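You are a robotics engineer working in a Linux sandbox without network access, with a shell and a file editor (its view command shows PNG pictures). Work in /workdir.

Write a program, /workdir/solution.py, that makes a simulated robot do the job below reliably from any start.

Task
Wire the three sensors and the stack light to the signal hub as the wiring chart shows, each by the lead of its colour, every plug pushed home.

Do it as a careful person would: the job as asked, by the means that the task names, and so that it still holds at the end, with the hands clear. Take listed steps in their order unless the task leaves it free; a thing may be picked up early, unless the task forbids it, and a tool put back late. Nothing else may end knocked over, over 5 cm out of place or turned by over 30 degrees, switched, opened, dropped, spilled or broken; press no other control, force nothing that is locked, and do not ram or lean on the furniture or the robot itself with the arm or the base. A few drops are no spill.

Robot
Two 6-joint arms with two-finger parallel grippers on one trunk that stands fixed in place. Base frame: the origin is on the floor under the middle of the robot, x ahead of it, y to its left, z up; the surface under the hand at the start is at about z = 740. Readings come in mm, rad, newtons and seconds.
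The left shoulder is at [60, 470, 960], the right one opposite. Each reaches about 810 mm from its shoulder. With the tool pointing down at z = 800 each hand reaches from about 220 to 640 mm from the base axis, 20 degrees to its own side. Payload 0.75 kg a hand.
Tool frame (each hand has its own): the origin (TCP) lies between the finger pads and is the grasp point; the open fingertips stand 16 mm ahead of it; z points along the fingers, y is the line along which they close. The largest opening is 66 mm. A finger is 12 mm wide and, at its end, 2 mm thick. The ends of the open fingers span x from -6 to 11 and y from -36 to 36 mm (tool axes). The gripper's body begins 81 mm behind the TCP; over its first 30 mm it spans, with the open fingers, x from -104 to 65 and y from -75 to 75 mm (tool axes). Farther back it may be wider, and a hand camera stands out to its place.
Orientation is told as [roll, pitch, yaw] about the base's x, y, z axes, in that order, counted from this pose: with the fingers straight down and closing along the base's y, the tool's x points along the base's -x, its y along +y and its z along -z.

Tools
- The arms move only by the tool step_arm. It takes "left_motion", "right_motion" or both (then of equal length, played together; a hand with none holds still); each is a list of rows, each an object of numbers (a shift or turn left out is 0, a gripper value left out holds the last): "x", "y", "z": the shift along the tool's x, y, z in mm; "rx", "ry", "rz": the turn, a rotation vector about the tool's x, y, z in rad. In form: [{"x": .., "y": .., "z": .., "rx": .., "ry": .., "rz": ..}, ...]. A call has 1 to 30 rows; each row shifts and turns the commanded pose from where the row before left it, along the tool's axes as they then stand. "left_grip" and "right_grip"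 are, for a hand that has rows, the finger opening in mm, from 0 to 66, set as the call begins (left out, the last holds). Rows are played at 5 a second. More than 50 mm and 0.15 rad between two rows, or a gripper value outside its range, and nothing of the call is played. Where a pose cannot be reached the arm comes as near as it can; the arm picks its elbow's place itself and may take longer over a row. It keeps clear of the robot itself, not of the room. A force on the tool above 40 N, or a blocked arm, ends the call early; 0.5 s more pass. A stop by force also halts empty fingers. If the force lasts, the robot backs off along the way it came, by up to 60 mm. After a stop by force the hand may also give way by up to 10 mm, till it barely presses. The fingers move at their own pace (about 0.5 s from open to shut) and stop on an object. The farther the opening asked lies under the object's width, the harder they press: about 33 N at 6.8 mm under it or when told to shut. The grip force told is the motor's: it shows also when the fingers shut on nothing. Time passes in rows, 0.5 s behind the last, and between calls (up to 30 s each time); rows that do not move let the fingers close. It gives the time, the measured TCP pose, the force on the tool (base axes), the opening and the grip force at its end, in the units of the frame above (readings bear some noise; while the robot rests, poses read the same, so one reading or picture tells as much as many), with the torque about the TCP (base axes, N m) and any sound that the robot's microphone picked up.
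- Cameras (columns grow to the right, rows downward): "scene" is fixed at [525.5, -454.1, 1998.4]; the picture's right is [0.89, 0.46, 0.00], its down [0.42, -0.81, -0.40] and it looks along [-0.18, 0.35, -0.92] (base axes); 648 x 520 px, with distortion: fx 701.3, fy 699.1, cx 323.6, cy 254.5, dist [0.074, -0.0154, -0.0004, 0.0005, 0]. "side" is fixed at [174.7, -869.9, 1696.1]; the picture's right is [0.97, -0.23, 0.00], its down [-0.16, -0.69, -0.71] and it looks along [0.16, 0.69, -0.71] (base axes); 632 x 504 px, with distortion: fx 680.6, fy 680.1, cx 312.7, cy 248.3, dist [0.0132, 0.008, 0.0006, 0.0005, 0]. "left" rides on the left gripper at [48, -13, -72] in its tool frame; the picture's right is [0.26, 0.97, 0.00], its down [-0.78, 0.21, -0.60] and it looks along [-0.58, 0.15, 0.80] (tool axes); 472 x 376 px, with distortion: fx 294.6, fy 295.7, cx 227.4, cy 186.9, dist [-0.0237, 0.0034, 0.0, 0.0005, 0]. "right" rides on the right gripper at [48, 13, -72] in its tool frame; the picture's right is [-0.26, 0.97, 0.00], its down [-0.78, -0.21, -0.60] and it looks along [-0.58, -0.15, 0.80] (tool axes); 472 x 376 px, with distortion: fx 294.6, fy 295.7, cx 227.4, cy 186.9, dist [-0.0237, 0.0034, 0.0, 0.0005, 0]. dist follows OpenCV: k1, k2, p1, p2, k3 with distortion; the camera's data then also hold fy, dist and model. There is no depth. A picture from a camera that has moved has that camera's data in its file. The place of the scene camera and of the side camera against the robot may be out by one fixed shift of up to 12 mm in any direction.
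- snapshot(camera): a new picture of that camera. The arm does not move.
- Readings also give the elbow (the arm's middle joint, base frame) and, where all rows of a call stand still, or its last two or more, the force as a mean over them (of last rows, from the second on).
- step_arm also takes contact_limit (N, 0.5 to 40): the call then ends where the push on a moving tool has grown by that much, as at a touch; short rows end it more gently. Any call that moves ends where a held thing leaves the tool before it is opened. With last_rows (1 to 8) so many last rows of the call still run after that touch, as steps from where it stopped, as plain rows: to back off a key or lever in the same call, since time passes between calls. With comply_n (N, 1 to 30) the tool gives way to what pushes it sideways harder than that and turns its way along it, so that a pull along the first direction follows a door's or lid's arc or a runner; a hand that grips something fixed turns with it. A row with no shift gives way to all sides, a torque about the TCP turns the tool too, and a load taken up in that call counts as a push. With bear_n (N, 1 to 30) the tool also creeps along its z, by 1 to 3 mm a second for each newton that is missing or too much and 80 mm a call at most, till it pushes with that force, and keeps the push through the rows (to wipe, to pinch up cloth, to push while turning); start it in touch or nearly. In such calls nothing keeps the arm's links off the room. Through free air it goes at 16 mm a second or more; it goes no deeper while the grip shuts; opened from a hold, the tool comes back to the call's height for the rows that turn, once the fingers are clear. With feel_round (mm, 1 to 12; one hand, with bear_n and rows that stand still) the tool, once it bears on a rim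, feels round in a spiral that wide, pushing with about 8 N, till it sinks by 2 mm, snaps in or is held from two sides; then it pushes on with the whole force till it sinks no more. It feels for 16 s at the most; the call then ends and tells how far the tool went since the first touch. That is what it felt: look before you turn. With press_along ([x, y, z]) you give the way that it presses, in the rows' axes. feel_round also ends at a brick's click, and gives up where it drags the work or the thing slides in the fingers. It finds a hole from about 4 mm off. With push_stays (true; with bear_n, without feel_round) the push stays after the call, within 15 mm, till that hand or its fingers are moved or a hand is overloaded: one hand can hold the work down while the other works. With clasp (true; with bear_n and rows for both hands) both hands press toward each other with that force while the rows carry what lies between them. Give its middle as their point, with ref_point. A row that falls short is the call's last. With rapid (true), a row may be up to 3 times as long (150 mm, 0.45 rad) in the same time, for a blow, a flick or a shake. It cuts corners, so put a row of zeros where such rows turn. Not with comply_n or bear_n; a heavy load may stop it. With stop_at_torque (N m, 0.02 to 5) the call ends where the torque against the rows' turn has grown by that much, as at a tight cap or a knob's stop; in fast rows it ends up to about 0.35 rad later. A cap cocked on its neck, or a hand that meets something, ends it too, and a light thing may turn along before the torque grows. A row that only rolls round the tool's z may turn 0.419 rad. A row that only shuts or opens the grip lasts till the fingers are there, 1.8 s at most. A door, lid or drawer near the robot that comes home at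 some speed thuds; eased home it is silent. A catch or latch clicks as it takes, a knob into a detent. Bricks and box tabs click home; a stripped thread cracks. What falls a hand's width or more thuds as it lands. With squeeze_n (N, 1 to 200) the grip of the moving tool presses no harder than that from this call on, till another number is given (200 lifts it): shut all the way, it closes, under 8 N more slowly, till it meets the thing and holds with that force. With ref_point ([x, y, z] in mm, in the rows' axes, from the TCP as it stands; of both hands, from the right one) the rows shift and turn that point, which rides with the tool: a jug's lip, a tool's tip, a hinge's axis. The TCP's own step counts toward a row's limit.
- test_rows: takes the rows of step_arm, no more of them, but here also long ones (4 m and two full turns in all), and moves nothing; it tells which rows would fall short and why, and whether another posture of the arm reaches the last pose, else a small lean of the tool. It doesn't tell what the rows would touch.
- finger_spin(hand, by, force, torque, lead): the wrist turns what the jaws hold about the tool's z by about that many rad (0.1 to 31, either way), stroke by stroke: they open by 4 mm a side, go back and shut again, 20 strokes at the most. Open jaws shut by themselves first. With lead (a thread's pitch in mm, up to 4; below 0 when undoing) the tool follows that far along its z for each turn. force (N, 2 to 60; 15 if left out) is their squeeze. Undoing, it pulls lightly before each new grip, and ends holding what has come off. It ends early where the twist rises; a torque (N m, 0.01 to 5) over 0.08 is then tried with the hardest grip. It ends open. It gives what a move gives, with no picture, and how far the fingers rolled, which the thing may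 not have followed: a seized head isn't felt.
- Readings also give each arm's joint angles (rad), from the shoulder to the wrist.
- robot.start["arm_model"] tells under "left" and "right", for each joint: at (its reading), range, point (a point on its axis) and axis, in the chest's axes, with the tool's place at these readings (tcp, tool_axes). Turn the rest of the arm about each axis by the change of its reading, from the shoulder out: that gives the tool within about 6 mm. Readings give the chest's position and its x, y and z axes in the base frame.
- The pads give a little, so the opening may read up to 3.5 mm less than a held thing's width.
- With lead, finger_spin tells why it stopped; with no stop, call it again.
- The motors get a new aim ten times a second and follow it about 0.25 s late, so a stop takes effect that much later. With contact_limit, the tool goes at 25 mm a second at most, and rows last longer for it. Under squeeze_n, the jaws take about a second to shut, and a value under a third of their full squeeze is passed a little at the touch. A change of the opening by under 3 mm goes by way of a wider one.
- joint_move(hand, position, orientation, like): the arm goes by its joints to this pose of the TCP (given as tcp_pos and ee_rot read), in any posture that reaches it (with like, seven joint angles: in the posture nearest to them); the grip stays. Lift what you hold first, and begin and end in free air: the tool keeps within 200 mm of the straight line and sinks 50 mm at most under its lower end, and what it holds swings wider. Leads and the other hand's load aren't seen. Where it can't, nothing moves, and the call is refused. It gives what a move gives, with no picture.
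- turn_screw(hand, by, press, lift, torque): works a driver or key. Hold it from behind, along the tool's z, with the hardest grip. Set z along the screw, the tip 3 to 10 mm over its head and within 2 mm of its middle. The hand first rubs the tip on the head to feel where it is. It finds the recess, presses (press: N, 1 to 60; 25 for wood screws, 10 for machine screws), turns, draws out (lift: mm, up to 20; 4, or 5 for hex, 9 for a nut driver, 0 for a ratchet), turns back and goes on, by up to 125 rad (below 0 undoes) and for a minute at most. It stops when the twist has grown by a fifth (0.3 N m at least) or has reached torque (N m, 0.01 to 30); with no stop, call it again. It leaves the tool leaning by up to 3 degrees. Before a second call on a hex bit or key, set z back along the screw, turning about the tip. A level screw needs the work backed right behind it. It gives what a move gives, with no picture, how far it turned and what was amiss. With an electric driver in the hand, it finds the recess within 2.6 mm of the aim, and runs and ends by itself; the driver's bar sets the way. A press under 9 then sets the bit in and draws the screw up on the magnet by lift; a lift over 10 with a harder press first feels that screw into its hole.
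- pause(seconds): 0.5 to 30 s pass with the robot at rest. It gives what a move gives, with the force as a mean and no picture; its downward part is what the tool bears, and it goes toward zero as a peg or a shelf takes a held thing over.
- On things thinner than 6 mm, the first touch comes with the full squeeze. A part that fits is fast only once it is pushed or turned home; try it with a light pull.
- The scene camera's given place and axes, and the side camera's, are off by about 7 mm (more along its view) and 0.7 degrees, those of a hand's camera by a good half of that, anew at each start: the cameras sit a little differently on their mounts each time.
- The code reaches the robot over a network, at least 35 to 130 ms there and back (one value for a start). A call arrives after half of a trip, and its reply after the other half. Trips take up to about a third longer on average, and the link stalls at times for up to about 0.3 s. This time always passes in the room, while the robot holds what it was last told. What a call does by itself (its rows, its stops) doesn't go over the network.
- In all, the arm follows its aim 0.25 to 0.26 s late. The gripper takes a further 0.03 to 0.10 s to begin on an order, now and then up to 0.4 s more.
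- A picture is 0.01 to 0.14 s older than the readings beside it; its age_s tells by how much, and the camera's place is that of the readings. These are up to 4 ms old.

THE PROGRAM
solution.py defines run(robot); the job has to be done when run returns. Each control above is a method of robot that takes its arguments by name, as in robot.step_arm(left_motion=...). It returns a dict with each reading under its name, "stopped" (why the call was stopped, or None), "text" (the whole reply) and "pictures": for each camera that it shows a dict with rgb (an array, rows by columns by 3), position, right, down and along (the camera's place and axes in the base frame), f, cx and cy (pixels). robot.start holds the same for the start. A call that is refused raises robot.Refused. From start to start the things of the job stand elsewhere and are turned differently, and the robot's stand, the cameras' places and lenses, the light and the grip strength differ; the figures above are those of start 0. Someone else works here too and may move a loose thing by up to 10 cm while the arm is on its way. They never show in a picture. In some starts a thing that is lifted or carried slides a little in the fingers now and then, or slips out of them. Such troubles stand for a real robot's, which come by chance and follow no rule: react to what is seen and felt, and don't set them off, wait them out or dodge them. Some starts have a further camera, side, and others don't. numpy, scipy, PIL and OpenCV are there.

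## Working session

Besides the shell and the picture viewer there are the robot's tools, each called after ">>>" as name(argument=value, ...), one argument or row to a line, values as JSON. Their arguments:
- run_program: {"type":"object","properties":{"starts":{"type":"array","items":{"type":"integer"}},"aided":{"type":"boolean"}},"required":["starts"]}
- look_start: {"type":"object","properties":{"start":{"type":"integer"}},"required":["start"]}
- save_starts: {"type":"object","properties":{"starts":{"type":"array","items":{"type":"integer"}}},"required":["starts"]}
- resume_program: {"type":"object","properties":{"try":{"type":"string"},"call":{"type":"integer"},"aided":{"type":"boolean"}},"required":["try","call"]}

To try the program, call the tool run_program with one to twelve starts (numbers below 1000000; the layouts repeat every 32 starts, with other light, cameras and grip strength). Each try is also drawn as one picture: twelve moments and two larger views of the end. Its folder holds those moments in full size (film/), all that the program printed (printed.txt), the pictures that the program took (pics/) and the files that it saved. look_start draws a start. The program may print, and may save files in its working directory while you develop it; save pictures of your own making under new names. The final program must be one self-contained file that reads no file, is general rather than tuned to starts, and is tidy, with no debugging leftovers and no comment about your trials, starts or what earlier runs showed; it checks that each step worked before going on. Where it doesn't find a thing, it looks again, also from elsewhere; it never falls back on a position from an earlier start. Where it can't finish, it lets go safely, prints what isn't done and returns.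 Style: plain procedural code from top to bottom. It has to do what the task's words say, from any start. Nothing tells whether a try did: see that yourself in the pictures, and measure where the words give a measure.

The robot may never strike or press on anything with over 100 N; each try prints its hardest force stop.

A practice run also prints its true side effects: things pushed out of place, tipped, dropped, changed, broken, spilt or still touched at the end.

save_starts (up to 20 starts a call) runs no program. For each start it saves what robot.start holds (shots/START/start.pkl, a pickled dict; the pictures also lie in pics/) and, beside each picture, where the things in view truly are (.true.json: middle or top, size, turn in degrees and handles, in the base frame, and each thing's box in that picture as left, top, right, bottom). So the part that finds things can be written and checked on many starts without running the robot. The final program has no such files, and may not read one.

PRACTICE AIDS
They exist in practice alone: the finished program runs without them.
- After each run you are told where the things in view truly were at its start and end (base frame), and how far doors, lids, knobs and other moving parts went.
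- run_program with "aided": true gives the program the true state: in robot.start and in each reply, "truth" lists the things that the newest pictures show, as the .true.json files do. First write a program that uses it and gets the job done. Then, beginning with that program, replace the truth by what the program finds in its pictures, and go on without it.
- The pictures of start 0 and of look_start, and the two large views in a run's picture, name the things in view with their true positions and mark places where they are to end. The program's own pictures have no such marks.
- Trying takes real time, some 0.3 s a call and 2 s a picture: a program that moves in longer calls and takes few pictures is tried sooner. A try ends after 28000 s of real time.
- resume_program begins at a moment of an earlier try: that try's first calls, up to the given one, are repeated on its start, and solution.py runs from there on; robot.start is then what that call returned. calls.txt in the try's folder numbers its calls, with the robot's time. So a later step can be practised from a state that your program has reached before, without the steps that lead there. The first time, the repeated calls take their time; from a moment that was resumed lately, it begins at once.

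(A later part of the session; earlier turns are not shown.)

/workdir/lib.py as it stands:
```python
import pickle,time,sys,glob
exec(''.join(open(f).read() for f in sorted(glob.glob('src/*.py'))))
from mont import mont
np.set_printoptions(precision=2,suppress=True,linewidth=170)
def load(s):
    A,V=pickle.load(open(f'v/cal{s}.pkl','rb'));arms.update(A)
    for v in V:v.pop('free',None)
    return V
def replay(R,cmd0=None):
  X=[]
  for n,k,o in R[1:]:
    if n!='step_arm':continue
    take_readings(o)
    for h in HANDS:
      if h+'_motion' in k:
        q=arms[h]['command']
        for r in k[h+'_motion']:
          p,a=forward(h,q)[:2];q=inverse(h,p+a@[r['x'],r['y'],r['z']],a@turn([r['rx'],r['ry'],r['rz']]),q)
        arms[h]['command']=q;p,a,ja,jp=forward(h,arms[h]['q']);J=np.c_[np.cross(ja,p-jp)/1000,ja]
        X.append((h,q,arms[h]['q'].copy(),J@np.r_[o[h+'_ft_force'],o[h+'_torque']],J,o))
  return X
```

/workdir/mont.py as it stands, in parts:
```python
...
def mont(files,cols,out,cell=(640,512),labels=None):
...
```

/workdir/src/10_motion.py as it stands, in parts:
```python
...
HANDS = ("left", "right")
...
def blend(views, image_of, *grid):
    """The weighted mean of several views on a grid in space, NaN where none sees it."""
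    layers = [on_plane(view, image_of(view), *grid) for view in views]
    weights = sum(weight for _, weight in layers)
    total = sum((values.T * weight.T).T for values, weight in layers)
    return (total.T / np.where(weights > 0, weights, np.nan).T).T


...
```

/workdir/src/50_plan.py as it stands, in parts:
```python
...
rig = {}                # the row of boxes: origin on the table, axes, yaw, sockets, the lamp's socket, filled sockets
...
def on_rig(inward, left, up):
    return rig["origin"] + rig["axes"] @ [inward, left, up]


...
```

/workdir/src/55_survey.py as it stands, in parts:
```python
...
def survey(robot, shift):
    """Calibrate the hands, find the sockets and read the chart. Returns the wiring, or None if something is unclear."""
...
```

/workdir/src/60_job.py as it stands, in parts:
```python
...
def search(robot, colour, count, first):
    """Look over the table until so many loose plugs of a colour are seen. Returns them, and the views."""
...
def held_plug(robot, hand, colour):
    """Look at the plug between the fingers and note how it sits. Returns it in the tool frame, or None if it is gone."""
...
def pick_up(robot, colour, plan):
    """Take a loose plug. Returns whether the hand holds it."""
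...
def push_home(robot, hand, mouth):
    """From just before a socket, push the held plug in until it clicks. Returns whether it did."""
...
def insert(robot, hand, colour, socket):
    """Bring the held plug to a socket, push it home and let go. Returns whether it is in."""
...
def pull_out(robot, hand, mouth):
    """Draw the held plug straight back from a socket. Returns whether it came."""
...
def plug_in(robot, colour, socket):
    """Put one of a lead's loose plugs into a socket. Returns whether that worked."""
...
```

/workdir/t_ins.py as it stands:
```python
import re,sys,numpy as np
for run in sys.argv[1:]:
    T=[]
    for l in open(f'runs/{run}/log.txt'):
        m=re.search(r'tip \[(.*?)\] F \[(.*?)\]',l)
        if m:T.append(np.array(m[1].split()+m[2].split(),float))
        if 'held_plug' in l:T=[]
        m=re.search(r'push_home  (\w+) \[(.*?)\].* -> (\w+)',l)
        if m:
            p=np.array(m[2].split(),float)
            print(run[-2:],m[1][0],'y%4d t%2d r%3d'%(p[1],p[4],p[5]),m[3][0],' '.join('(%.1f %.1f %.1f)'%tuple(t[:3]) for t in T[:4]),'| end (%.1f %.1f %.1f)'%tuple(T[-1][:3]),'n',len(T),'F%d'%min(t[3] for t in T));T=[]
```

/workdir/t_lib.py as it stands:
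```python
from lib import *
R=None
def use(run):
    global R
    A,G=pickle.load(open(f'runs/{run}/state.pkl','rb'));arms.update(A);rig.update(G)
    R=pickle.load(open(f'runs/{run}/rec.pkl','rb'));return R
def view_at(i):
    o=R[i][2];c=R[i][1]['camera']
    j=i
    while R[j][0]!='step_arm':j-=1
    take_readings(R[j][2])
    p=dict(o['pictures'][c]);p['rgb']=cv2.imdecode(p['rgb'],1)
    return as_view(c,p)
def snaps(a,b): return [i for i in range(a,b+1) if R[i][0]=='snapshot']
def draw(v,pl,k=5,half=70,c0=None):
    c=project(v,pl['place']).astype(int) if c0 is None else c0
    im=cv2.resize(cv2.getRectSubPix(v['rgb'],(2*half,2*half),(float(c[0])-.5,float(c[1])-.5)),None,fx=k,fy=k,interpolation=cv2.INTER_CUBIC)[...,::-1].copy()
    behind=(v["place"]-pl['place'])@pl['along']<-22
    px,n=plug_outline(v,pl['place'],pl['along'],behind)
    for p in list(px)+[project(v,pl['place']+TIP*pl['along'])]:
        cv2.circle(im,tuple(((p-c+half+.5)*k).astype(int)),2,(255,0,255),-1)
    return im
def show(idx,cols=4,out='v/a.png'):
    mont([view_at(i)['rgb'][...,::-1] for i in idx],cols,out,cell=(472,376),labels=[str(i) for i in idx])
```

>>> run_program(
  starts=[1,2,3,5,6,7,8,10],
  aided=true,
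)

```text
start 1: the program ran to its end; ended at 986 s after 595 calls; force stops 0; side effects: none; picture: runs/016_start1/film.png
truly, at the start (base frame, mm): yellow lead middle [448.0, -102.0, 744.0]; yellow plug middle [384.0, 6.0, 747.0], turned 59.0 degrees; yellow plug middle [352.0, -49.0, 747.0], turned 59.0 degrees; green lead middle [488.0, 152.0, 743.0]; green plug middle [420.0, 194.0, 747.0], turned 97.0 degrees; green plug middle [427.0, 131.0, 747.0], turned 97.0 degrees; red lead middle [409.0, -238.0, 743.0]; red plug middle [298.0, -264.0, 747.0], turned 119.0 degrees; red plug middle [329.0, -320.0, 747.0], turned 119.0 degrees; blue lead middle [411.0, -110.0, 743.0]; blue plug middle [296.0, -108.0, 747.0], turned 105.0 degrees; blue plug middle [313.0, -170.0, 747.0], turned 105.0 degrees
truly, at the end (base frame, mm): yellow lead middle [412.0, 24.0, 768.0]; yellow plug middle [489.0, 145.0, 784.0], turned -89.0 degrees; yellow plug middle [489.0, -75.0, 785.0], turned -91.0 degrees; green lead middle [445.0, 44.0, 781.0]; green plug middle [489.0, 65.0, 785.0], turned -90.0 degrees; green plug middle [489.0, -25.0, 786.0], turned -90.0 degrees; red lead middle [382.0, -219.0, 764.0]; red plug middle [489.0, -265.0, 786.0], turned -90.0 degrees; red plug middle [489.0, -175.0, 786.0], turned -90.0 degrees; blue lead middle [388.0, -234.0, 762.0]; blue plug middle [489.0, -345.0, 785.0], turned -90.0 degrees; blue plug middle [489.0, -125.0, 785.0], turned -89.0 degrees; red wiping cloth middle [429.0, 548.0, 756.0], its own corners [[322.0, 586.0, 742.0], [321.0, 514.0, 741.0], [529.0, 464.0, 761.0], [428.0, 623.0, 748.0]], 35% lying open
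All four leads are wired as the chart shows, and all eight plugs are home.
real 1312 s {1: 'green', 0: 'yellow', 7: 'blue', 4: 'blue', 3: 'yellow', 2: 'green', 5: 'red', 6: 'red'}

start 2: the program ran to its end; ended at 841 s after 497 calls; force stops 0; side effects: none; picture: runs/016_start2/film.png
truly, at the start (base frame, mm): yellow lead middle [456.0, 25.0, 743.0]; yellow plug middle [362.0, 58.0, 747.0], turned 78.0 degrees; yellow plug middle [349.0, -5.0, 747.0], turned 78.0 degrees; green lead middle [485.0, 194.0, 743.0]; green plug middle [431.0, 244.0, 747.0], turned 64.0 degrees; green plug middle [404.0, 187.0, 747.0], turned 64.0 degrees; red lead middle [444.0, -258.0, 743.0]; red plug middle [331.0, -240.0, 747.0], turned 123.0 degrees; red plug middle [366.0, -293.0, 747.0], turned 123.0 degrees; blue lead middle [469.0, -129.0, 743.0]; blue plug middle [375.0, -113.0, 747.0], turned 102.0 degrees; blue plug middle [388.0, -176.0, 747.0], turned 102.0 degrees
truly, at the end (base frame, mm): yellow lead middle [407.0, 68.0, 759.0]; yellow plug middle [489.0, -25.0, 785.0], turned -90.0 degrees; yellow plug middle [489.0, 195.0, 785.0], turned -89.0 degrees; green lead middle [422.0, 70.0, 787.0]; green plug middle [489.0, 25.0, 785.0], turned 90.0 degrees; green plug middle [489.0, 115.0, 784.0], turned -90.0 degrees; red lead middle [427.0, -177.0, 778.0]; red plug middle [489.0, -215.0, 785.0], turned -90.0 degrees; red plug middle [489.0, -125.0, 785.0], turned 89.0 degrees; blue lead middle [414.0, -182.0, 756.0]; blue plug middle [488.0, -295.0, 785.0], turned -91.0 degrees; blue plug middle [489.0, -75.0, 785.0], turned -91.0 degrees; red wiping cloth middle [430.0, 598.0, 756.0], its own corners [[322.0, 636.0, 742.0],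 [322.0, 564.0, 741.0], [529.0, 514.0, 761.0], [428.0, 673.0, 748.0]], 35% lying open
All four leads are wired as the chart shows, and all eight plugs are home.
real 1145 s {6: 'red', 1: 'green', 0: 'yellow', 7: 'blue', 3: 'yellow', 2: 'green', 5: 'red', 4: 'blue'}

start 3: the program ran to its end; ended at 859 s after 507 calls; force stops 0; side effects: none; picture: runs/016_start3/film.png
truly, at the start (base frame, mm): yellow lead middle [438.0, 44.0, 743.0]; yellow plug middle [324.0, 31.0, 747.0], turned 113.0 degrees; yellow plug middle [349.0, -28.0, 747.0], turned 113.0 degrees; green lead middle [451.0, 225.0, 743.0]; green plug middle [348.0, 280.0, 747.0], turned 91.0 degrees; green plug middle [349.0, 217.0, 747.0], turned 91.0 degrees; red lead middle [453.0, -279.0, 743.0]; red plug middle [371.0, -216.0, 747.0], turned 65.0 degrees; red plug middle [345.0, -274.0, 747.0], turned 65.0 degrees; blue lead middle [412.0, -96.0, 743.0]; blue plug middle [298.0, -95.0, 747.0], turned 106.0 degrees; blue plug middle [315.0, -157.0, 747.0], turned 106.0 degrees; wiring chart middle [729.0, 27.0, 873.0], turned -92.0 degrees
truly, at the end (base frame, mm): yellow lead middle [391.0, 91.0, 761.0]; yellow plug middle [489.0, -25.0, 786.0], turned -91.0 degrees; yellow plug middle [489.0, 195.0, 785.0], turned -89.0 degrees; green lead middle [414.0, 54.0, 782.0]; green plug middle [489.0, 25.0, 785.0], turned 90.0 degrees; green plug middle [489.0, 115.0, 785.0], turned -90.0 degrees; red lead middle [409.0, -167.0, 781.0]; red plug middle [489.0, -215.0, 785.0], turned -90.0 degrees; red plug middle [489.0, -125.0, 786.0], turned 90.0 degrees; blue lead middle [393.0, -179.0, 758.0]; blue plug middle [489.0, -294.0, 784.0], turned -90.0 degrees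; blue plug middle [489.0, -75.0, 785.0], turned -90.0 degrees; red wiping cloth middle [430.0, 598.0, 756.0], its own corners [[322.0, 636.0, 742.0], [322.0, 564.0, 741.0], [529.0, 514.0, 761.0], [428.0, 673.0, 748.0]], 35% lying open
All four leads are wired as the chart shows, and all eight plugs are home.
real 1164 s {6: 'red', 1: 'green', 0: 'yellow', 7: 'blue', 4: 'blue', 2: 'green', 5: 'red', 3: 'yellow'}

start 5: the program ran to its end; ended at 2598 s after 1574 calls; force stops 0; side effects: none; picture: runs/016_start5/film.png
truly, at the start (base frame, mm): yellow lead middle [377.0, 27.0, 743.0]; yellow plug middle [292.0, 42.0, 747.0], turned 109.0 degrees; yellow plug middle [313.0, -19.0, 747.0], turned 109.0 degrees; green lead middle [356.0, 192.0, 743.0]; green plug middle [252.0, 202.0, 747.0], turned 102.0 degrees; green plug middle [265.0, 140.0, 747.0], turned 102.0 degrees; red lead middle [349.0, -270.0, 743.0]; red plug middle [239.0, -254.0, 747.0], turned 121.0 degrees; red plug middle [272.0, -309.0, 747.0], turned 121.0 degrees; blue lead middle [365.0, -126.0, 743.0]; blue plug middle [273.0, -120.0, 747.0], turned 124.0 degrees; blue plug middle [308.0, -173.0, 747.0], turned 124.0 degrees; wiring chart middle [625.0, 62.0, 873.0], turned -82.0 degrees
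truly, at the end (base frame, mm): yellow lead middle [297.0, 72.0, 784.0]; yellow plug middle [388.0, 195.0, 785.0], turned -89.0 degrees; yellow plug middle [388.0, -25.0, 784.0], turned 90.0 degrees; green lead middle [248.0, 113.0, 772.0]; green plug middle [389.0, 25.0, 786.0], turned 89.0 degrees; red lead middle [304.0, -197.0, 776.0]; red plug middle [389.0, -215.0, 784.0], turned -90.0 degrees; red plug middle [389.0, -125.0, 785.0], turned 90.0 degrees; blue lead middle [302.0, -169.0, 773.0]; blue plug middle [389.0, -295.0, 785.0], turned -90.0 degrees; blue plug middle [389.0, -75.0, 786.0], turned -90.0 degrees; red wiping cloth middle [330.0, 598.0, 756.0], its own corners [[222.0, 636.0, 742.0], [222.0, 564.0, 741.0], [429.0, 514.0, 761.0], [328.0, 673.0, 748.0]], 35% lying open; knurled clamp ring middle [455.0, -590.0, 756.0], turned 90.0 degrees
Not done: the green lead is not home in socket 2 from the left.
real 2635 s {6: 'red', 0: 'yellow', 7: 'blue', 4: 'blue', 3: 'yellow', 5: 'red', 2: 'green'}

start 6: the program ran to its end; ended at 849 s after 499 calls; force stops 0; side effects: none; picture: runs/016_start6/film.png
truly, at the start (base frame, mm): yellow lead middle [414.0, 50.0, 743.0]; yellow plug middle [328.0, 114.0, 747.0], turned 81.0 degrees; yellow plug middle [318.0, 51.0, 747.0], turned 81.0 degrees; green lead middle [436.0, 202.0, 744.0]; green plug middle [370.0, 235.0, 747.0], turned 73.0 degrees; green plug middle [352.0, 174.0, 747.0], turned 73.0 degrees; red lead middle [362.0, -216.0, 743.0]; red plug middle [248.0, -225.0, 747.0], turned 110.0 degrees; red plug middle [270.0, -285.0, 747.0], turned 110.0 degrees; blue lead middle [432.0, -111.0, 750.0]; blue plug middle [360.0, -58.0, 747.0], turned 99.0 degrees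; blue plug middle [370.0, -121.0, 747.0], turned 99.0 degrees
truly, at the end (base frame, mm): yellow lead middle [350.0, 86.0, 760.0]; yellow plug middle [439.0, -25.0, 786.0], turned -91.0 degrees; yellow plug middle [439.0, 195.0, 785.0], turned -90.0 degrees; green lead middle [368.0, 72.0, 783.0]; green plug middle [439.0, 25.0, 785.0], turned 90.0 degrees; green plug middle [439.0, 115.0, 784.0], turned -90.0 degrees; red lead middle [367.0, -157.0, 781.0]; red plug middle [439.0, -215.0, 785.0], turned -90.0 degrees; red plug middle [439.0, -125.0, 786.0], turned 89.0 degrees; blue lead middle [356.0, -186.0, 765.0]; blue plug middle [439.0, -295.0, 785.0], turned -90.0 degrees; blue plug middle [439.0, -75.0, 786.0], turned -90.0 degrees; red wiping cloth middle [380.0, 598.0, 756.0], its own corners [[272.0, 636.0, 742.0], [272.0, 564.0, 741.0], [479.0, 514.0, 761.0], [378.0, 673.0, 748.0]], 35% lying open; knurled clamp ring middle [505.0, -590.0, 756.0], turned 90.0 degrees
All four leads are wired as the chart shows, and all eight plugs are home.
real 1171 s {6: 'red', 1: 'green', 0: 'yellow', 7: 'blue', 4: 'blue', 2: 'green', 5: 'red', 3: 'yellow'}

start 7: the program ran to its end; ended at 972 s after 566 calls; force stops 0; side effects: none; picture: runs/016_start7/film.png
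truly, at the start (base frame, mm): yellow lead middle [408.0, 134.0, 743.0]; yellow plug middle [334.0, 186.0, 747.0], turned 60.0 degrees; yellow plug middle [301.0, 131.0, 747.0], turned 60.0 degrees; green lead middle [398.0, 334.0, 743.0]; green plug middle [297.0, 394.0, 747.0], turned 82.0 degrees; green plug middle [288.0, 330.0, 747.0], turned 82.0 degrees; red lead middle [370.0, -272.0, 743.0]; red plug middle [294.0, -187.0, 747.0], turned 58.0 degrees; red plug middle [260.0, -241.0, 747.0], turned 58.0 degrees; blue lead middle [387.0, -26.0, 743.0]; blue plug middle [279.0, 11.0, 747.0], turned 87.0 degrees; blue plug middle [276.0, -53.0, 747.0], turned 87.0 degrees; wiring chart middle [695.0, 152.0, 873.0], turned -83.0 degrees
truly, at the end (base frame, mm): yellow lead middle [348.0, 174.0, 761.0]; yellow plug middle [439.0, 75.0, 785.0], turned -90.0 degrees; yellow plug middle [439.0, 295.0, 785.0], turned -90.0 degrees; green lead middle [351.0, 177.0, 779.0]; green plug middle [439.0, 125.0, 786.0], turned 91.0 degrees; green plug middle [439.0, 215.0, 785.0], turned -90.0 degrees; red lead middle [331.0, -83.0, 763.0]; red plug middle [439.0, -115.0, 785.0], turned -90.0 degrees; red plug middle [439.0, -25.0, 786.0], turned 74.0 degrees; blue lead middle [339.0, -85.0, 760.0]; blue plug middle [439.0, -195.0, 785.0], turned -91.0 degrees; blue plug middle [439.0, 25.0, 785.0], turned -89.0 degrees; knurled clamp ring middle [505.0, -490.0, 756.0], turned 90.0 degrees; red wiping cloth middle [380.0, 698.0, 756.0], its own corners [[272.0, 736.0, 742.0], [272.0, 664.0, 741.0], [479.0, 614.0, 761.0], [378.0, 773.0, 748.0]], 35% lying open
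All four leads are wired as the chart shows, and all eight plugs are home.
real 1222 s {1: 'green', 0: 'yellow', 7: 'blue', 4: 'blue', 3: 'yellow', 2: 'green', 6: 'red', 5: 'red'}

start 8: the program ran to its end; ended at 979 s after 570 calls; force stops 0; side effects: none; picture: runs/016_start8/film.png
truly, at the start (base frame, mm): yellow lead middle [353.0, 120.0, 743.0]; yellow plug middle [245.0, 161.0, 747.0], turned 118.0 degrees; yellow plug middle [275.0, 104.0, 747.0], turned 118.0 degrees; green lead middle [348.0, 254.0, 743.0]; green plug middle [277.0, 325.0, 747.0], turned 54.0 degrees; green plug middle [240.0, 273.0, 747.0], turned 54.0 degrees; red lead middle [384.0, -253.0, 743.0]; red plug middle [330.0, -223.0, 747.0], turned 66.0 degrees; red plug middle [305.0, -282.0, 747.0], turned 66.0 degrees; blue lead middle [367.0, -90.0, 743.0]; blue plug middle [303.0, -72.0, 747.0], turned 63.0 degrees; blue plug middle [274.0, -129.0, 747.0], turned 63.0 degrees; wiring chart middle [658.0, -64.0, 873.0], turned -72.0 degrees; knurled clamp ring middle [455.0, -540.0, 756.0], turned 90.0 degrees
truly, at the end (base frame, mm): yellow lead middle [317.0, 139.0, 800.0]; yellow plug middle [389.0, 25.0, 785.0], turned -90.0 degrees; yellow plug middle [388.0, 244.0, 786.0], turned -88.0 degrees; green lead middle [320.0, 107.0, 784.0]; green plug middle [389.0, 75.0, 785.0], turned 90.0 degrees; green plug middle [389.0, 165.0, 786.0], turned -89.0 degrees; red lead middle [344.0, -146.0, 785.0]; red plug middle [389.0, -75.0, 786.0], turned -89.0 degrees; red plug middle [389.0, -165.0, 786.0], turned -90.0 degrees; blue lead middle [301.0, -150.0, 770.0]; blue plug middle [389.0, -245.0, 785.0], turned -91.0 degrees; blue plug middle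 [389.0, -25.0, 785.0], turned -89.0 degrees; red wiping cloth middle [330.0, 648.0, 756.0], its own corners [[222.0, 686.0, 742.0], [222.0, 614.0, 741.0], [429.0, 564.0, 761.0], [328.0, 723.0, 748.0]], 35% lying open; knurled clamp ring middle [455.0, -540.0, 756.0], turned 90.0 degrees
All four leads are wired as the chart shows, and all eight plugs are home.
real 1372 s {0: 'yellow', 7: 'blue', 4: 'blue', 3: 'yellow', 1: 'green', 2: 'green', 5: 'red', 6: 'red'}

start 10: the program ran to its end; ended at 1712 s after 1082 calls; force stops 0; side effects: none; picture: runs/016_start10/film.png
truly, at the start (base frame, mm): yellow lead middle [472.0, 25.0, 755.0]; yellow plug middle [381.0, 25.0, 747.0], turned 128.0 degrees; yellow plug middle [414.0, -26.0, 747.0], turned 124.0 degrees; green lead middle [486.0, 197.0, 743.0]; green plug middle [415.0, 209.0, 747.0], turned 117.0 degrees; green plug middle [444.0, 152.0, 747.0], turned 117.0 degrees; red lead middle [395.0, -324.0, 743.0]; red plug middle [291.0, -276.0, 747.0], turned 81.0 degrees; red plug middle [282.0, -339.0, 747.0], turned 81.0 degrees; blue lead middle [412.0, -1.0, 743.0]; blue plug middle [305.0, -42.0, 747.0], turned 128.0 degrees; blue plug middle [344.0, -93.0, 747.0], turned 127.0 degrees
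truly, at the end (base frame, mm): yellow lead middle [419.0, 47.0, 771.0]; yellow plug middle [489.0, 195.0, 785.0], turned -89.0 degrees; yellow plug middle [489.0, -25.0, 785.0], turned 90.0 degrees; green lead middle [442.0, 93.0, 781.0]; green plug middle [489.0, 115.0, 785.0], turned -89.0 degrees; green plug middle [489.0, 25.0, 785.0], turned -90.0 degrees; red lead middle [401.0, -172.0, 777.0]; red plug middle [489.0, -215.0, 785.0], turned -90.0 degrees; red plug middle [489.0, -125.0, 786.0], turned 87.0 degrees; blue lead middle [394.0, -188.0, 762.0]; blue plug middle [489.0, -295.0, 785.0], turned -91.0 degrees; blue plug middle [489.0, -75.0, 785.0], turned 89.0 degrees; red wiping cloth middle [429.0, 598.0, 756.0], its own corners [[322.0, 636.0, 742.0], [321.0, 564.0, 741.0], [529.0, 514.0, 761.0], [428.0, 673.0, 748.0]], 35% lying open
All four leads are wired as the chart shows, and all eight plugs are home.
real 1964 s {6: 'red', 1: 'green', 0: 'yellow', 3: 'yellow', 2: 'green', 7: 'blue', 4: 'blue', 5: 'red'}
```

```bash
cd /workdir; cat > lg.sh <<'E'
# compact log: run [width]
grep -v "tip \[\|held_plug.*<\|cpu [0-9]*$\|None snap\|push_home.*True\|insert.*True\|pick_up.*True\|calibrate\|find_row\|read_chart\|survey.*{\|pull_out.*True\|plug_in.*True" runs/$1/log.txt | python3 -c "
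import sys,re
out=[];seat=[]
for l in sys.stdin:
    l=l.rstrip()
    m=re.search(r'stands_out.* (\d) -> (\S+)',l)
    if m: seat.append(m[1]+':'+m[2][:4]);continue
    if seat: out.append('seats '+' '.join(seat));seat=[]
    l=re.sub(r'plan_grasp.*->','plan',l);l=re.sub(r'push_home.*False','miss',l);l=re.sub(r'\(the readings.*|; the commanded pose is now the measured one','',l)
    l=re.sub(r'(-?\d+)\.\d*(?=[ \]])',r'\1',re.sub(r'fit 0\.','f',re.sub(r'fit 1.00','f100',l)));l=re.sub(r' +',' ',l).replace('[ ','[').replace(' pitch ',' p').replace(' yaw ',' y').replace(' views','v')
    l=re.sub(r'\[\d+\] plan \{(\w)\w+ <.*> ',r'plan \1 ',l)
    if l.startswith('plan') or l.endswith('miss') or 'TRUE' in l: out[-1]+=' | '+re.sub(r'^\[\d+\] ','',l)
    else: out.append(l)
print('\n'.join(x[:${2:-260}] for x in out))"
E
for s in 1 2 3; do echo == $s; sh lg.sh 016_start$s; done
```

```text
== 1
[72] travel left [417 -76 849 -0 20 0 ] 110 -> False
[74] travel left [427 -76 807 -0 42 0 ] 0 -> False
[101] search red 2 right -> [[<[-171 -217 6] y-152 p3 f100>, <[-202 -161 6] y-152 p3 f100>], 6v] | plan r y194 tilt 3 cost 33.4} | TRUE laid 6 (-160, -100, 250) r(-272,-309,-114 h47)
[143] search green 2 left -> [[<[-80 294 6] y-174 p-1 f95>, <[-72 231 6] y-174 p-1 f93>], 6v] | plan l y-159 tilt 13 cost 9.2} | TRUE laid 1 (-130, -90, 230) g(-149,320,8 h50)
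[183] search yellow 2 left -> [[<[-148 47 6] y149 p-1 f99>, <[-115 102 6] y149 p-0 f98>], 6v] | plan l y-211 tilt 0 cost 9.8} | TRUE laid 0 (-160, -100, 250) y(-217,99,8 h-40)
[225] search blue 2 right -> [[<[-186 -68 6] y-165 p0 f100>, <[-203 -7 6] y-165 p1 f98>], 6v] | plan r y194 tilt 16 cost 0.0} | TRUE laid 7 (-130, -90, 230) b(-128,-112,8 h-20) | miss
[277] search blue 1 right -> [[<[-116 -63 6] y65 p1 f100>], 6v] | plan r y64 tilt 15 cost 0.0}
[314] search yellow 1 left -> [[<[-199 149 6] y-88 p-0 f100>], 6v] | plan l y-88 tilt 14 cost 0.0}
[351] search green 1 left -> [[<[-132 269 6] y62 p0 f100>], 6v] | plan l y62 tilt 15 cost 0.0} | miss | miss
[446] search red 1 right -> [[], 24v]
[446] plan None
[456] !! None pop | TRUE laid 6 (-160, -100, 250) r(-142,-213,10 h10)
[477] replug 6 -> None
[489] search red 1 right -> [[<[-147 -213 9] y49 p10 f98>], 6v] | plan r y49 tilt 31 cost 1.8}
seats 1:0.08 0:-0.3 3:-0.5 2:-0.6 7:0.55 4:0.04 6:0.82 5:0.03
[548] !! None pop
[568] replug 6 False -> None
seats 1:0.52 0:-0.3 3:-0.4 2:-1.0 7:0.73 4:-0.9 5:-0.3 6:0.56
[595] rss 384 cpu 93.494739422
== 2
[101] search red 2 right -> [[<[-135 -240 7] y-147 p1 f100>, <[-170 -187 6] y-147 p0 f100>], 6v] | plan r y198 tilt 15 cost 4.7} | TRUE laid 6 (-140, -140, 220) r(-183,-263,10 h16)
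[144] search green 2 left -> [[<[-68 292 6] y154 p-0 f99>, <[-96 235 6] y154 p-0 f98>], 6v] | plan l y-198 tilt 7 cost 4.1} | TRUE laid 1 (-160, -100, 250) g(-168,319,19 h125)
[185] search yellow 2 left -> [[<[-137 107 6] y168 p1 f100>, <[-150 44 6] y168 p1 f99>], 6v] | plan l y-191 tilt 8 cost 1.8} | TRUE laid 0 (-140, -140, 220) y(-158,86,10 h-140)
[227] search blue 2 right -> [[<[-125 -62 7] y-168 p0 f99>, <[-111 -124 7] y-169 p1 f98>], 6v] | plan r y192 tilt 15 cost 0.0} | TRUE laid 7 (-160, -100, 250) b(-155,-107,20 h14)
[267] search blue 1 right -> [[<[-163 -116 6] y63 p0 f96>], 6v] | plan r y63 tilt 15 cost 0.0} | miss
[315] search yellow 1 left -> [[<[-155 82 6] y-71 p1 f98>], 6v] | plan l y-71 tilt 16 cost 0.0}
[353] search green 1 left -> [[<[-143 300 6] y74 p-0 f100>], 6v] | plan l y74 tilt 14 cost 0.0}
[390] search red 1 right -> [[<[-196 -197 6] y-145 p1 f100>], 6v] | plan r y200 tilt 15 cost 4.7}
seats 1:0.45 0:-0.1 3:0.02 2:-0.1 6:0.39 7:0.63 4:0.19 5:0.58
[453] !! None pop
[470] replug 4 False -> None
seats 1:0.11 0:-0.1 3:-0.9 2:-1.1 6:0.11 7:0.81 5:0.34 4:0.30
[497] rss 397 cpu 79.08448303
== 3
[101] search red 2 right -> [[<[-129 -167 7] y155 p0 f99>, <[-155 -225 7] y155 p-0 f98>], 6v] | plan r y155 tilt 15 cost 0.0} | TRUE laid 6 (-130, -90, 230) r(-145,-299,8 h1) | miss | miss
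[162] search green 2 left -> [[<[-152 331 6] y-178 p1 f98>, <[-150 267 6] y-179 p1 f98>], 6v] | plan l y-178 tilt 15 cost 0.0} | TRUE laid 1 (-140, -140, 220) g(-141,377,4 h-136)
[202] search yellow 2 left -> [[<[-162 56 6] y-145 p2 f100>, <[-151 24 7] y-158 p2 f100>], 6v] | plan l y-157 tilt 16 cost 0.0} | TRUE laid 0 (-130, -90, 230) y(-136,77,8 h-179)
[243] search blue 2 right -> [[<[-184 -104 7] y-165 p-1 f99>, <[-201 -44 7] y-166 p-0 f98>], 6v] | plan r y193 tilt 14 cost 0.0} | TRUE laid 7 (-140, -140, 220) b(-251,17,5 h8)
[286] search blue 1 right -> [[<[-250 0 6] y107 p-1 f100>], 6v] | plan r y114 tilt 29 cost 6.1}
[324] search yellow 1 left -> [[<[-141 48 6] y-60 p1 f100>], 6v] | plan l y-59 tilt 15 cost 0.0}
[361] search green 1 left -> [[<[-137 364 6] y66 p-0 f100>], 6v] | plan l y66 tilt 14 cost 0.0}
[398] search red 1 right -> [[<[-107 -296 8] y-70 p-0 f100>], 6v] | plan r y-69 tilt 14 cost 0.0}
seats 1:0.47 0:0.46 3:-0.3 2:-0.9 6:0.39 7:0.45 4:0.12 5:-0.1
[463] !! None pop
[481] replug 3 False -> None
seats 1:0.29 0:0.45 2:-0.9 3:-1.0 6:0.17 7:0.47 4:-0.1 5:-0.5
[507] rss 371 cpu 80.607171108
```

```bash
cd /workdir && sh lg.sh 016_start5 | head -90
```

```text
[101] search red 2 right -> [[<[-161 -201 8] y-150 p2 f100>, <[-128 -256 8] y-150 p1 f100>], 6v] | plan r y203 tilt 9 cost 4.1} | TRUE laid 6 (-130, -90, 230) r(-168,-274,12 h26)
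[144] search green 2 left -> [[<[-148 252 8] y-168 p0 f98>, <[-135 190 8] y-168 p1 f97>], 6v] | plan l y-168 tilt 15 cost 0.0} | TRUE laid 1 (-140, -140, 220) g(-188,285,10 h75)
[185] search yellow 2 left -> [[<[-87 32 8 ] y-162 p2 f97>, <[-107 92 8] y-161 p1 f94>], 6v] | plan l y-161 tilt 9 cost 5.8} | TRUE laid 0 (-130, -90, 230) y(-151,130,17 h50)
[228] search blue 2 right -> [[<[-128 -67 9 ] y-146 p1 f100>, <[-92 -119 8] y-146 p1 f99>], 6v] | plan r y214 tilt 16 cost 0.0} | TRUE laid 7 (-140, -140, 220) b(-150,-99,12 h43) | miss | miss
[289] search blue 1 right -> [[<[-125 -143 8] y42 p-0 f98>], 6v] | plan r y42 tilt 14 cost 0.0}
[327] search yellow 1 left -> [[<[-129 95 8 ] y-60 p2 f99>], 6v] | plan l y-60 tilt 16 cost 0.0}
[400] search green 1 left -> [[], 24v]
[400] plan None
[411] !! None pop | TRUE laid 1 (-140, -140, 220) g(-190,134,13 h-32)
[417] insert left green 1 -> False
[420] put_down left 1 -> None
[420] replug 1 -> None
[432] search green 2 left -> [[<[-154 131 7] y-118 p1 f99>, <[-120 147 11 ] y-59 p-7 f95>], 6v] | plan l y-118 tilt 15 cost 0.0} | TRUE laid 2 (-160, -100, 250) g(-197,193,12 h-9)
[473] search red 1 right -> [[<[-127 -354 8] y-84 p-1 f100>], 6v] | plan r y-84 tilt 13 cost 0.0}
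seats 0:1.16 3:-0.0 2:-0.4 6:0.03 7:0.70 4:-0.8 5:-0.9
[574] search green 1 left -> [[], 24v]
[574] plan None
[585] !! None pop | TRUE laid 2 (-160, -100, 250)
[605] replug 2 -> None
[654] search green 1 left -> [[], 24v]
[654] plan None
[664] !! None pop | TRUE laid 2 (-160, -100, 250)
[685] replug 2 -> None
[734] search green 1 left -> [[], 24v]
[734] plan None
[745] !! None pop | TRUE laid 2 (-160, -100, 250) g(-207,156,11 h-26)
[766] replug 2 -> None
[815] search green 1 left -> [[], 24v]
[815] plan None
[826] !! None pop | TRUE laid 2 (-160, -100, 250)
[848] replug 2 -> None
[897] search green 1 left -> [[], 24v]
[897] plan None
[908] !! None pop | TRUE laid 2 (-160, -100, 250)
[928] replug 2 -> None
[977] search green 1 left -> [[], 24v]
[977] plan None
[987] !! None pop | TRUE laid 2 (-160, -100, 250)
[1010] replug 2 -> None
[1010] plug_in green 1 -> False
seats 0:1.08 3:0.31 2:-0.4 6:0.35 7:0.77 4:-0.5 5:-0.3
[1085] search green 1 left -> [[], 24v]
[1085] plan None
[1096] !! None pop | TRUE laid 2 (-160, -100, 250)
[1117] replug 2 -> None
[1166] search green 1 left -> [[], 24v]
[1166] plan None
[1177] !! None pop | TRUE laid 2 (-160, -100, 250)
[1197] replug 2 -> None
[1246] search green 1 left -> [[], 24v]
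[1246] plan None
[1257] !! None pop | TRUE laid 2 (-160, -100, 250)
[1279] replug 2 -> None
[1328] search green 1 left -> [[], 24v]
[1328] plan None
[1339] !! None pop | TRUE laid 2 (-160, -100, 250)
[1359] replug 2 -> None
[1408] search green 1 left -> [[], 24v]
[1408] plan None
[1418] !! None pop | TRUE laid 2 (-160, -100, 250)
[1441] replug 2 -> None
[1490] search green 1 left -> [[], 24v]
[1490] plan None
[1501] !! None pop | TRUE laid 2 (-160, -100, 250)
[1522] replug 2 -> None
[1522] plug_in green 1 -> False
seats 0:1.11 3:-0.0 2:-0.5 6:0.34 7:0.91 4:-0.7 5:-0.8 0:1.14 3:0.17 2:-0.5 6:0.12 7:0.76 4:-0.6 5:-0.5
[1574] rss 476 cpu 137.217168608
```

```bash
cd /workdir && cat > t5.py <<'E'
from t_lib import *
def top(V,z=10):
    im=blend(V,lambda v:v['rgb'],on_rig(40,460,z),-rig['axes'][:,1]*1.5,-rig['axes'][:,0]*1.5,(610,250))
    return np.nan_to_num(im).astype(np.uint8)[...,::-1].copy()
if __name__=='__main__':
    R=use(sys.argv[1]);out=[]
    for a in sys.argv[2:]:
        i,n=map(int,a.split(':'));out.append(top([view_at(k) for k in snaps(0,i)[-n:] if R[k][1]['camera'] in HANDS]))
    mont(out,2,'v/a.png',cell=(610,250),labels=sys.argv[2:])
E
python t5.py 016_start5 327:6 400:24 574:24 815:24; python - <<'E'
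from t_lib import *
R=use('016_start5');S=snaps(0,400)[-24:];show(S[:12],4,'v/b.png')
im=cv2.imread('v/b.png');im=cv2.resize(im,None,fx=1220/im.shape[1],fy=1220/im.shape[1],interpolation=cv2.INTER_AREA);cv2.imwrite('v/a.png',np.vstack([cv2.imread('v/a.png'),im]))
E
```

```text
(no output)
```

View /workdir/v/a.png

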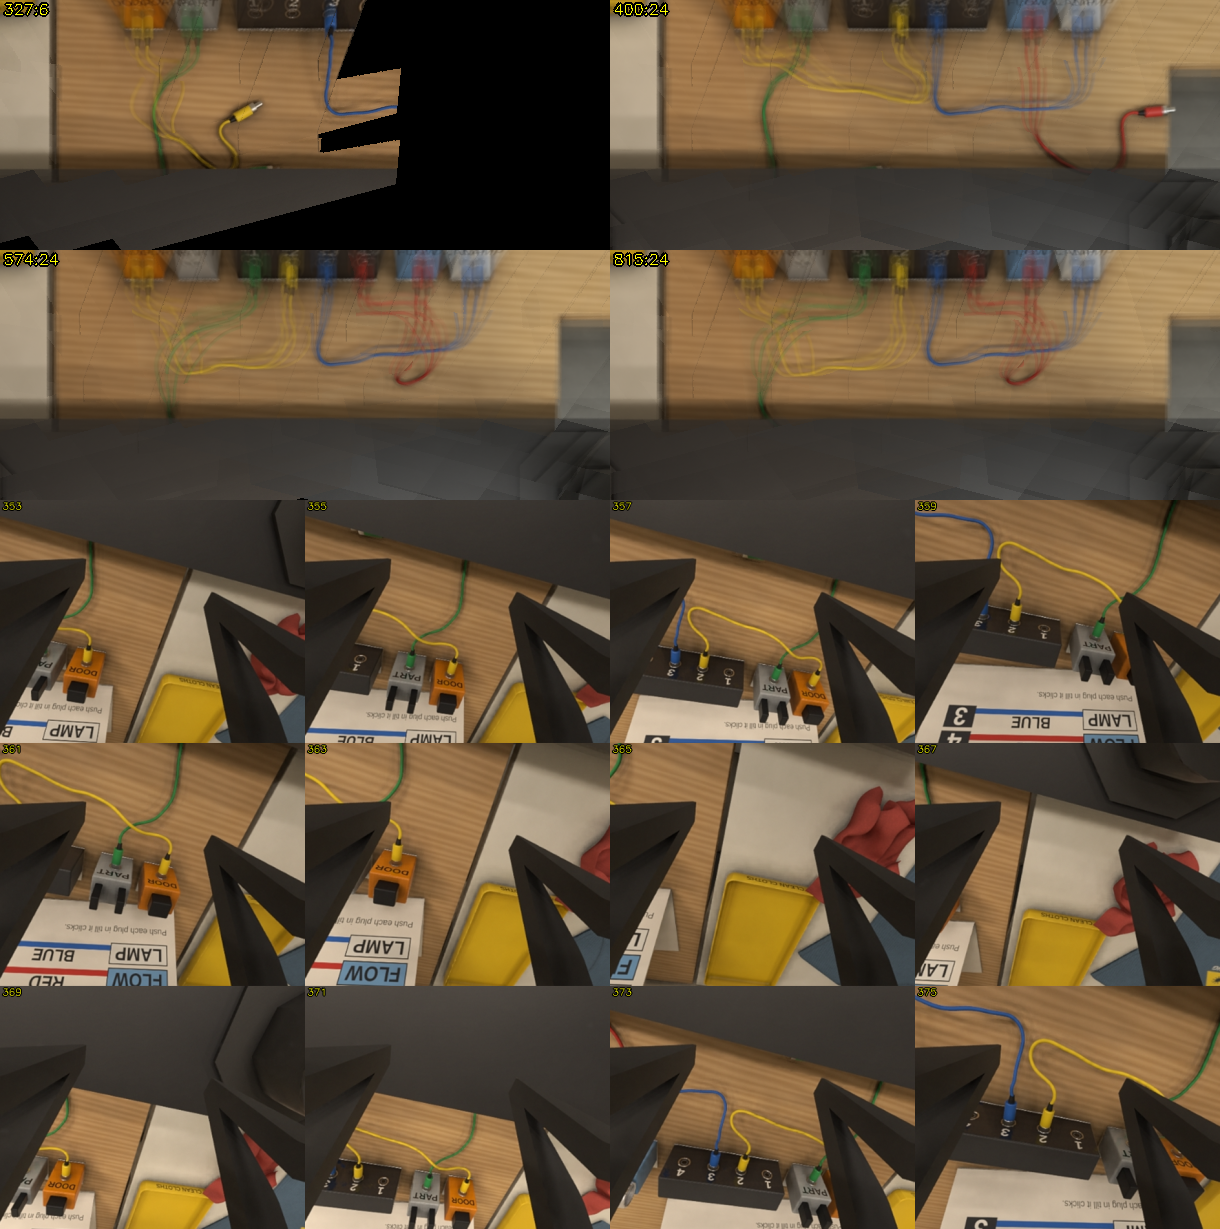

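```bash
cd /workdir && for s in 6 7 8 10; do echo == $s; sh lg.sh 016_start$s 230 | grep -v "pop$\|replug . False\|^seats\|plan None" | sed 's/search //; s/ -> \[\[/ /'; done
```

```text
== 6
[101] red 2 right <[-179 -233 6] y-160 p1 f100>, <[-201 -173 6] y-160 p1 f100>], 6v] | plan r y200 tilt 15 cost 0.0} | TRUE laid 6 (-140, -140, 220) r(-164,-341,16 h1)
[143] green 2 left <[-80 283 6] y164 p-1 f97>, <[-98 221 6] y164 p-1 f95>], 6v] | plan l y-196 tilt 6 cost 1.8} | TRUE laid 1 (-160, -100, 250) g(-171,313,13 h140) | miss
[194] yellow 2 left <[-130 99 6] y172 p1 f97>, <[-121 162 6] y172 p1 f94>], 6v] | plan l y-187 tilt 15 cost 0.0} | TRUE laid 0 (-140, -140, 220) y(-164,150,7 h-177)
[237] blue 2 right <[-105 -5 6] y-170 p0 f94>, <[-82 -64 6] y-170 p-0 f93>], 6v] | plan r y190 tilt 15 cost 0.0} | TRUE laid 7 (-160, -100, 250) b(-171,-99,12 h22)
[280] blue 1 right <[-160 -143 6] y84 p0 f99>], 6v] | plan r y84 tilt 15 cost 0.0}
[320] yellow 1 left <[-145 125 6] y-51 p1 f99>], 6v] | plan l y-51 tilt 16 cost 0.0}
[355] green 1 left <[-153 316 6] y87 p-0 f100>], 6v] | plan l y87 tilt 14 cost 0.0}
[392] red 1 right <[-195 -320 6] y-108 p-0 f100>], 6v] | plan r y-108 tilt 14 cost 0.0}
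[499] rss 425 cpu 77.949260863
== 7
[101] red 2 right <[-156 -238 8] y149 p1 f98>, <[-190 -292 8] y148 p1 f93>], 6v] | plan r y148 tilt 15 cost 0.0} | TRUE laid 6 (-160, -100, 250) r(-233,-295,15 h63)
[142] green 2 left <[-162 279 8] y173 p-0 f100>, <[-153 342 9 ] y173 p0 f99>], 6v] | plan l y-186 tilt 7 cost 1.8} | TRUE laid 1 (-130, -90, 230) g(-75,259,11 h-117)
[184] yellow 2 left <[-117 132 8] y151 p1 f100>, <[-149 77 8] y150 p1 f99>], 6v] | plan l y-209 tilt 16 cost 0.0} | TRUE laid 0 (-160, -100, 250) y(-174,109,15 h154)
[227] blue 2 right <[-169 -38 7 ] y179 p-0 f98>, <[-173 -102 8] y178 p0 f97>], 6v] | plan r y178 tilt 14 cost 0.0} | TRUE laid 7 (-130, -90, 230) b(-206,-131,15 h130)
[268] blue 1 right <[-149 -125 8] y67 p1 f99>], 6v] | plan r y67 tilt 16 cost 0.0}
[305] yellow 1 left <[-137 155 8] y-41 p1 f99>], 6v] | plan l y-41 tilt 9 cost 1.8}
[342] green 1 left <[-89 356 7] y69 p-1 f100>], 6v] | plan l y69 tilt 14 cost 0.0}
[417] red 1 right ], 24v]
[427] !! None pop | TRUE laid 6 (-160, -100, 250) r(-156,-223,12 h136)
[447] replug 6 -> None
[459] red 1 right <[-155 -222 10] y62 p1 f97>], 6v] | plan r y62 tilt 15 cost 0.0}
[566] rss 365 cpu 78.717071816
== 8
[101] red 2 right <[-95 -284 7] y157 p2 f94>, <[-69 -226 8] y157 p2 f92>], 6v] | plan r y156 tilt 9 cost 5.8} | TRUE laid 6 (-140, -140, 220) r(-157,-353,11 h149)
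[142] green 2 left <[-160 271 6] y144 p-1 f99>, <[-122 323 7] y143 p-1 f99>], 6v] | plan l y-202 tilt 6 cost 6.4} | TRUE laid 1 (-160, -100, 250) g(-179,302,27 h136)
[184] yellow 2 left <[-155 164 6] y-152 p1 f100>, <[-125 107 7 ] y-152 p1 f100>], 6v] | plan l y-152 tilt 15 cost 0.0} | TRUE laid 0 (-140, -140, 220) y(-148,108,7 h36)
[226] blue 2 right <[-97 -75 7] y155 p1 f96>, <[-125 -132 8] y154 p1 f84>], 6v] | plan r y154 tilt 9 cost 1.8} | TRUE laid 7 (-160, -100, 250) b(-140,-129,9 h146)
[268] blue 1 right <[-122 -120 7] y58 p-0 f97>], 6v] | plan r y71 tilt 7 cost 12.8}
[277] insert right blue 4 -> False
[281] put_down right 4 -> None
[293] blue 1 right <[-92 -9 7] y44 p-1 f100>], 6v] | plan r y44 tilt 14 cost 1.4}
[330] yellow 1 left <[-152 100 6] y-33 p-2 f100>], 6v] | plan l y-33 tilt -11 cost 31.2}
[338] insert left yellow 3 -> False
[341] put_down left 3 -> None
[353] yellow 1 left <[-119 26 6] y-40 p-0 f100>], 6v] | plan l y-39 tilt 14 cost 1.9}
[389] green 1 left <[-151 320 7] y95 p1 f100>], 6v]
[397] !! None pop | TRUE laid 1 (-160, -100, 250) g(-86,253,9 h118)
[417] replug 1 -> None
[429] green 1 left <[-95 257 10] y19 p-12 f77>], 6v] | plan l y18 tilt 9 cost 32.4}
[467] red 1 right <[-132 -304 6] y-87 p-2 f99>], 6v] | plan r y-86 tilt 13 cost 0.0}
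[570] rss 443 cpu 85.233082731
== 10
[101] red 2 right <[-208 -227 6] y170 p0 f100>, <[-218 -290 6] y170 p0 f100>], 6v] | plan r y170 tilt 15 cost 0.0} | TRUE laid 6 (-140, -140, 220) r(-164,-300,6 h-48)
[142] green 2 left <[-55 203 7] y-153 p0 f96>, <[-85 260 7] y-153 p1 f96>], 6v] | plan l y-152 tilt 0 cost 11.7} | TRUE laid 1 (-160, -100, 250) g(-156,321,6 h8)
[182] yellow 2 left <[-119 77 6] y-143 p1 f100>, <[-86 26 6] y-147 p1 f99>], 6v] | plan l y-142 tilt 16 cost 4.0} | TRUE laid 0 (-140, -140, 220) y(-122,100,6 h-66)
[222] blue 2 right <[-156 -40 6] y-143 p-0 f98>, <[-195 10 6] y-142 p-0 f96>], 6v] | plan r y217 tilt 14 cost 0.0} | TRUE laid 7 (-160, -100, 250) b(-261,-109,2 h87)
[302] blue 1 right ], 24v]
[312] !! None pop | TRUE laid 7 (-160, -100, 250) b(-276,-115,-112 h53) | miss
[342] replug 7 -> None
[391] blue 1 right ], 24v]
[401] !! None pop | TRUE laid 7 (-160, -100, 250) b(-269,-100,-112 h53)
[421] replug 7 -> None
[470] blue 1 right ], 24v]
[480] !! None pop | TRUE laid 7 (-160, -100, 250) b(-277,-91,0 h143)
[501] replug 7 -> None
[550] blue 1 right ], 24v]
[560] !! None pop | TRUE laid 7 (-160, -100, 250) b(-279,-108,-111 h54)
[580] replug 7 -> None
[629] blue 1 right ], 24v]
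[639] !! None pop | TRUE laid 7 (-160, -100, 250) b(-262,-120,11 h114)
[658] replug 7 -> None
[707] blue 1 right ], 24v]
[716] !! None pop | TRUE laid 7 (-160, -100, 250) b(-285,-103,-109 h59)
[736] replug 7 -> None
[736] plug_in blue 4 -> False
[749] yellow 1 left <[-125 126 11] y-75 p-14 f100>], 6v] | plan l y-75 tilt 0 cost 0.0}
[786] green 1 left <[-151 294 6] y97 p0 f100>], 6v] | plan l y97 tilt 15 cost 0.0}
[824] red 1 right <[-138 -283 6] y-59 p-0 f100>], 6v] | plan r y-59 tilt 14 cost 0.0}
[923] blue 1 right ], 24v]
[933] !! None pop | TRUE laid 7 (-160, -100, 250) b(-182,-8,6 h178)
[953] replug 7 -> None
[965] blue 1 right <[-255 -20 9] y116 p5 f100>], 6v] | plan r y116 tilt 26 cost 1.8} | miss
[1082] rss 441 cpu 112.270628721
```

```bash
cd /workdir && f(){ awk -v a=$2 -v b=$3 -F'[][]' '$2>=a && $2<=b' runs/016_start$1/log.txt | grep -v "search\|plan_grasp" | cut -c1-150; }; f 5 405 420; f 8 269 281; f 1 450 462; python t_ins.py 016_start{1,2,3,5,6,7,8,10} > /tmp/ins.txt; grep -c " T " /tmp/ins.txt; grep " F " /tmp/ins.txt | cut -c1-120; grep -h "held_plug.*<" runs/016_start*/log.txt | wc -l
```

```text
[409]       tip [12.2 -0.6  0.3] F [ 8.8 -4.6 -0.1] gap 13.7
[410]       tip [ 9.2 -0.6  0.2] F [14.5 -7.2 -0.9] gap 13.7
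[411]    !! None pop
[411]       tip [-8.2 -6.3 -4. ] F [ 2.8 -3.9 -3.7] gap 13.7
[412] pull_out  left [378.5 113.8 793.4   0.1  14.4  -0.1] -> True
[415] TRUE laid 1 (-140, -140, 220) g(-190,134,13 h-32)
[417] held_plug  left green -> <[-4.4  0.5  9.9] pitch -18.7>
[417] insert  left green 1 -> False
[420] put_down  left 1 -> None
[420] replug  1 -> None
[277] held_plug  right blue -> <[6.9 0.7 9.8] pitch 3.8>
[277] pick_up  blue {right <[-122.  -120.1    7.6] yaw 58 pitch -0 fit 0.97> yaw 71 tilt 7 cost 12.8} -> True
[277] insert  right blue 4 -> False
[281] put_down  right 4 -> None
[455]       tip [12.1  0.3 -0. ] F [15.3  6.3 -3.5] gap 13.6
[456]    !! None pop
[456]       tip [-1.1  1.  -2.6] F [ 3.3  3.4 -3.1] gap 13.6
[457] pull_out  right [ 465.6 -267.2  799.    -0.2   14.9   -0. ] -> True
[460] TRUE laid 6 (-160, -100, 250) r(-142,-213,10 h10)
[462] held_plug  right red -> <[-1.2 -0.4 11.9] pitch 10.4>
93
t1 r y-351 t16 r 30 F (-7.6 -0.2 1.3) (-3.6 0.7 0.5) (1.7 0.7 -0.3) (1.9 1.3 -1.6) | end (3.5 1.1 -1.7) n 5 F-17
t1 l y -25 t13 r-15 F (-8.6 1.0 -1.5) (-2.8 -0.5 0.3) (1.3 -0.7 -0.5) (1.5 -0.8 -0.5) | end (1.3 -1.1 -0.5) n 5 F-19
t1 l y -25 t12 r-15 F (-8.3 -0.6 0.2) (-2.8 -0.4 -0.1) (1.1 -1.1 0.3) (1.5 -1.1 -0.1) | end (1.4 -1.1 -0.1) n 5 F-12
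t2 r y -76 t13 r  0 F (-7.9 -0.1 -0.5) (-2.9 0.2 0.5) (0.5 0.1 -0.4) (1.2 1.2 -0.3) | end (1.0 1.3 -0.3) n 5 F-16
t3 r y-215 t13 r  0 F (-8.3 0.9 -0.2) (-1.7 0.6 0.4) (0.9 0.0 -0.2) (1.5 0.4 -0.1) | end (1.5 0.5 0.0) n 5 F-13
t3 r y-215 t13 r  0 F (-6.7 -0.4 -0.2) (-3.4 -1.7 0.2) (1.0 0.8 0.3) (1.5 0.7 -0.2) | end (1.5 0.7 -0.2) n 5 F-14
t5 r y-301 t14 r 30 F (-9.1 -0.7 0.8) (-2.1 1.2 1.5) (-0.8 2.6 -1.4) (-0.4 3.7 -2.6) | end (-0.9 5.2 -2.6) n 5 F-17
t5 r y-301 t13 r 30 F (-8.2 -0.2 0.5) (-3.0 -1.2 0.9) (0.2 -0.1 0.1) (0.6 1.9 -3.0) | end (0.5 1.8 -3.1) n 5 F-16
t6 l y 117 t 8 r  0 F (-9.7 0.6 -0.4) (-3.3 -1.8 0.6) (-1.9 -2.3 -0.3) (-1.8 -3.7 -2.3) | end (-2.1 -4.1 -2.4) n 5 F-15
10 r y-300 t 8 r 30 F (-8.6 0.6 1.0) (-3.9 0.7 -0.5) (1.2 0.1 -0.7) (1.4 1.1 -1.7) | end (1.4 1.1 -1.7) n 5 F-17
10 r y -74 t26 r  0 F (-9.2 1.0 -0.7) (-3.2 0.8 -0.4) (0.2 0.6 -0.3) (0.7 1.3 -0.3) | end (1.0 0.5 -0.0) n 5 F-12
275
```

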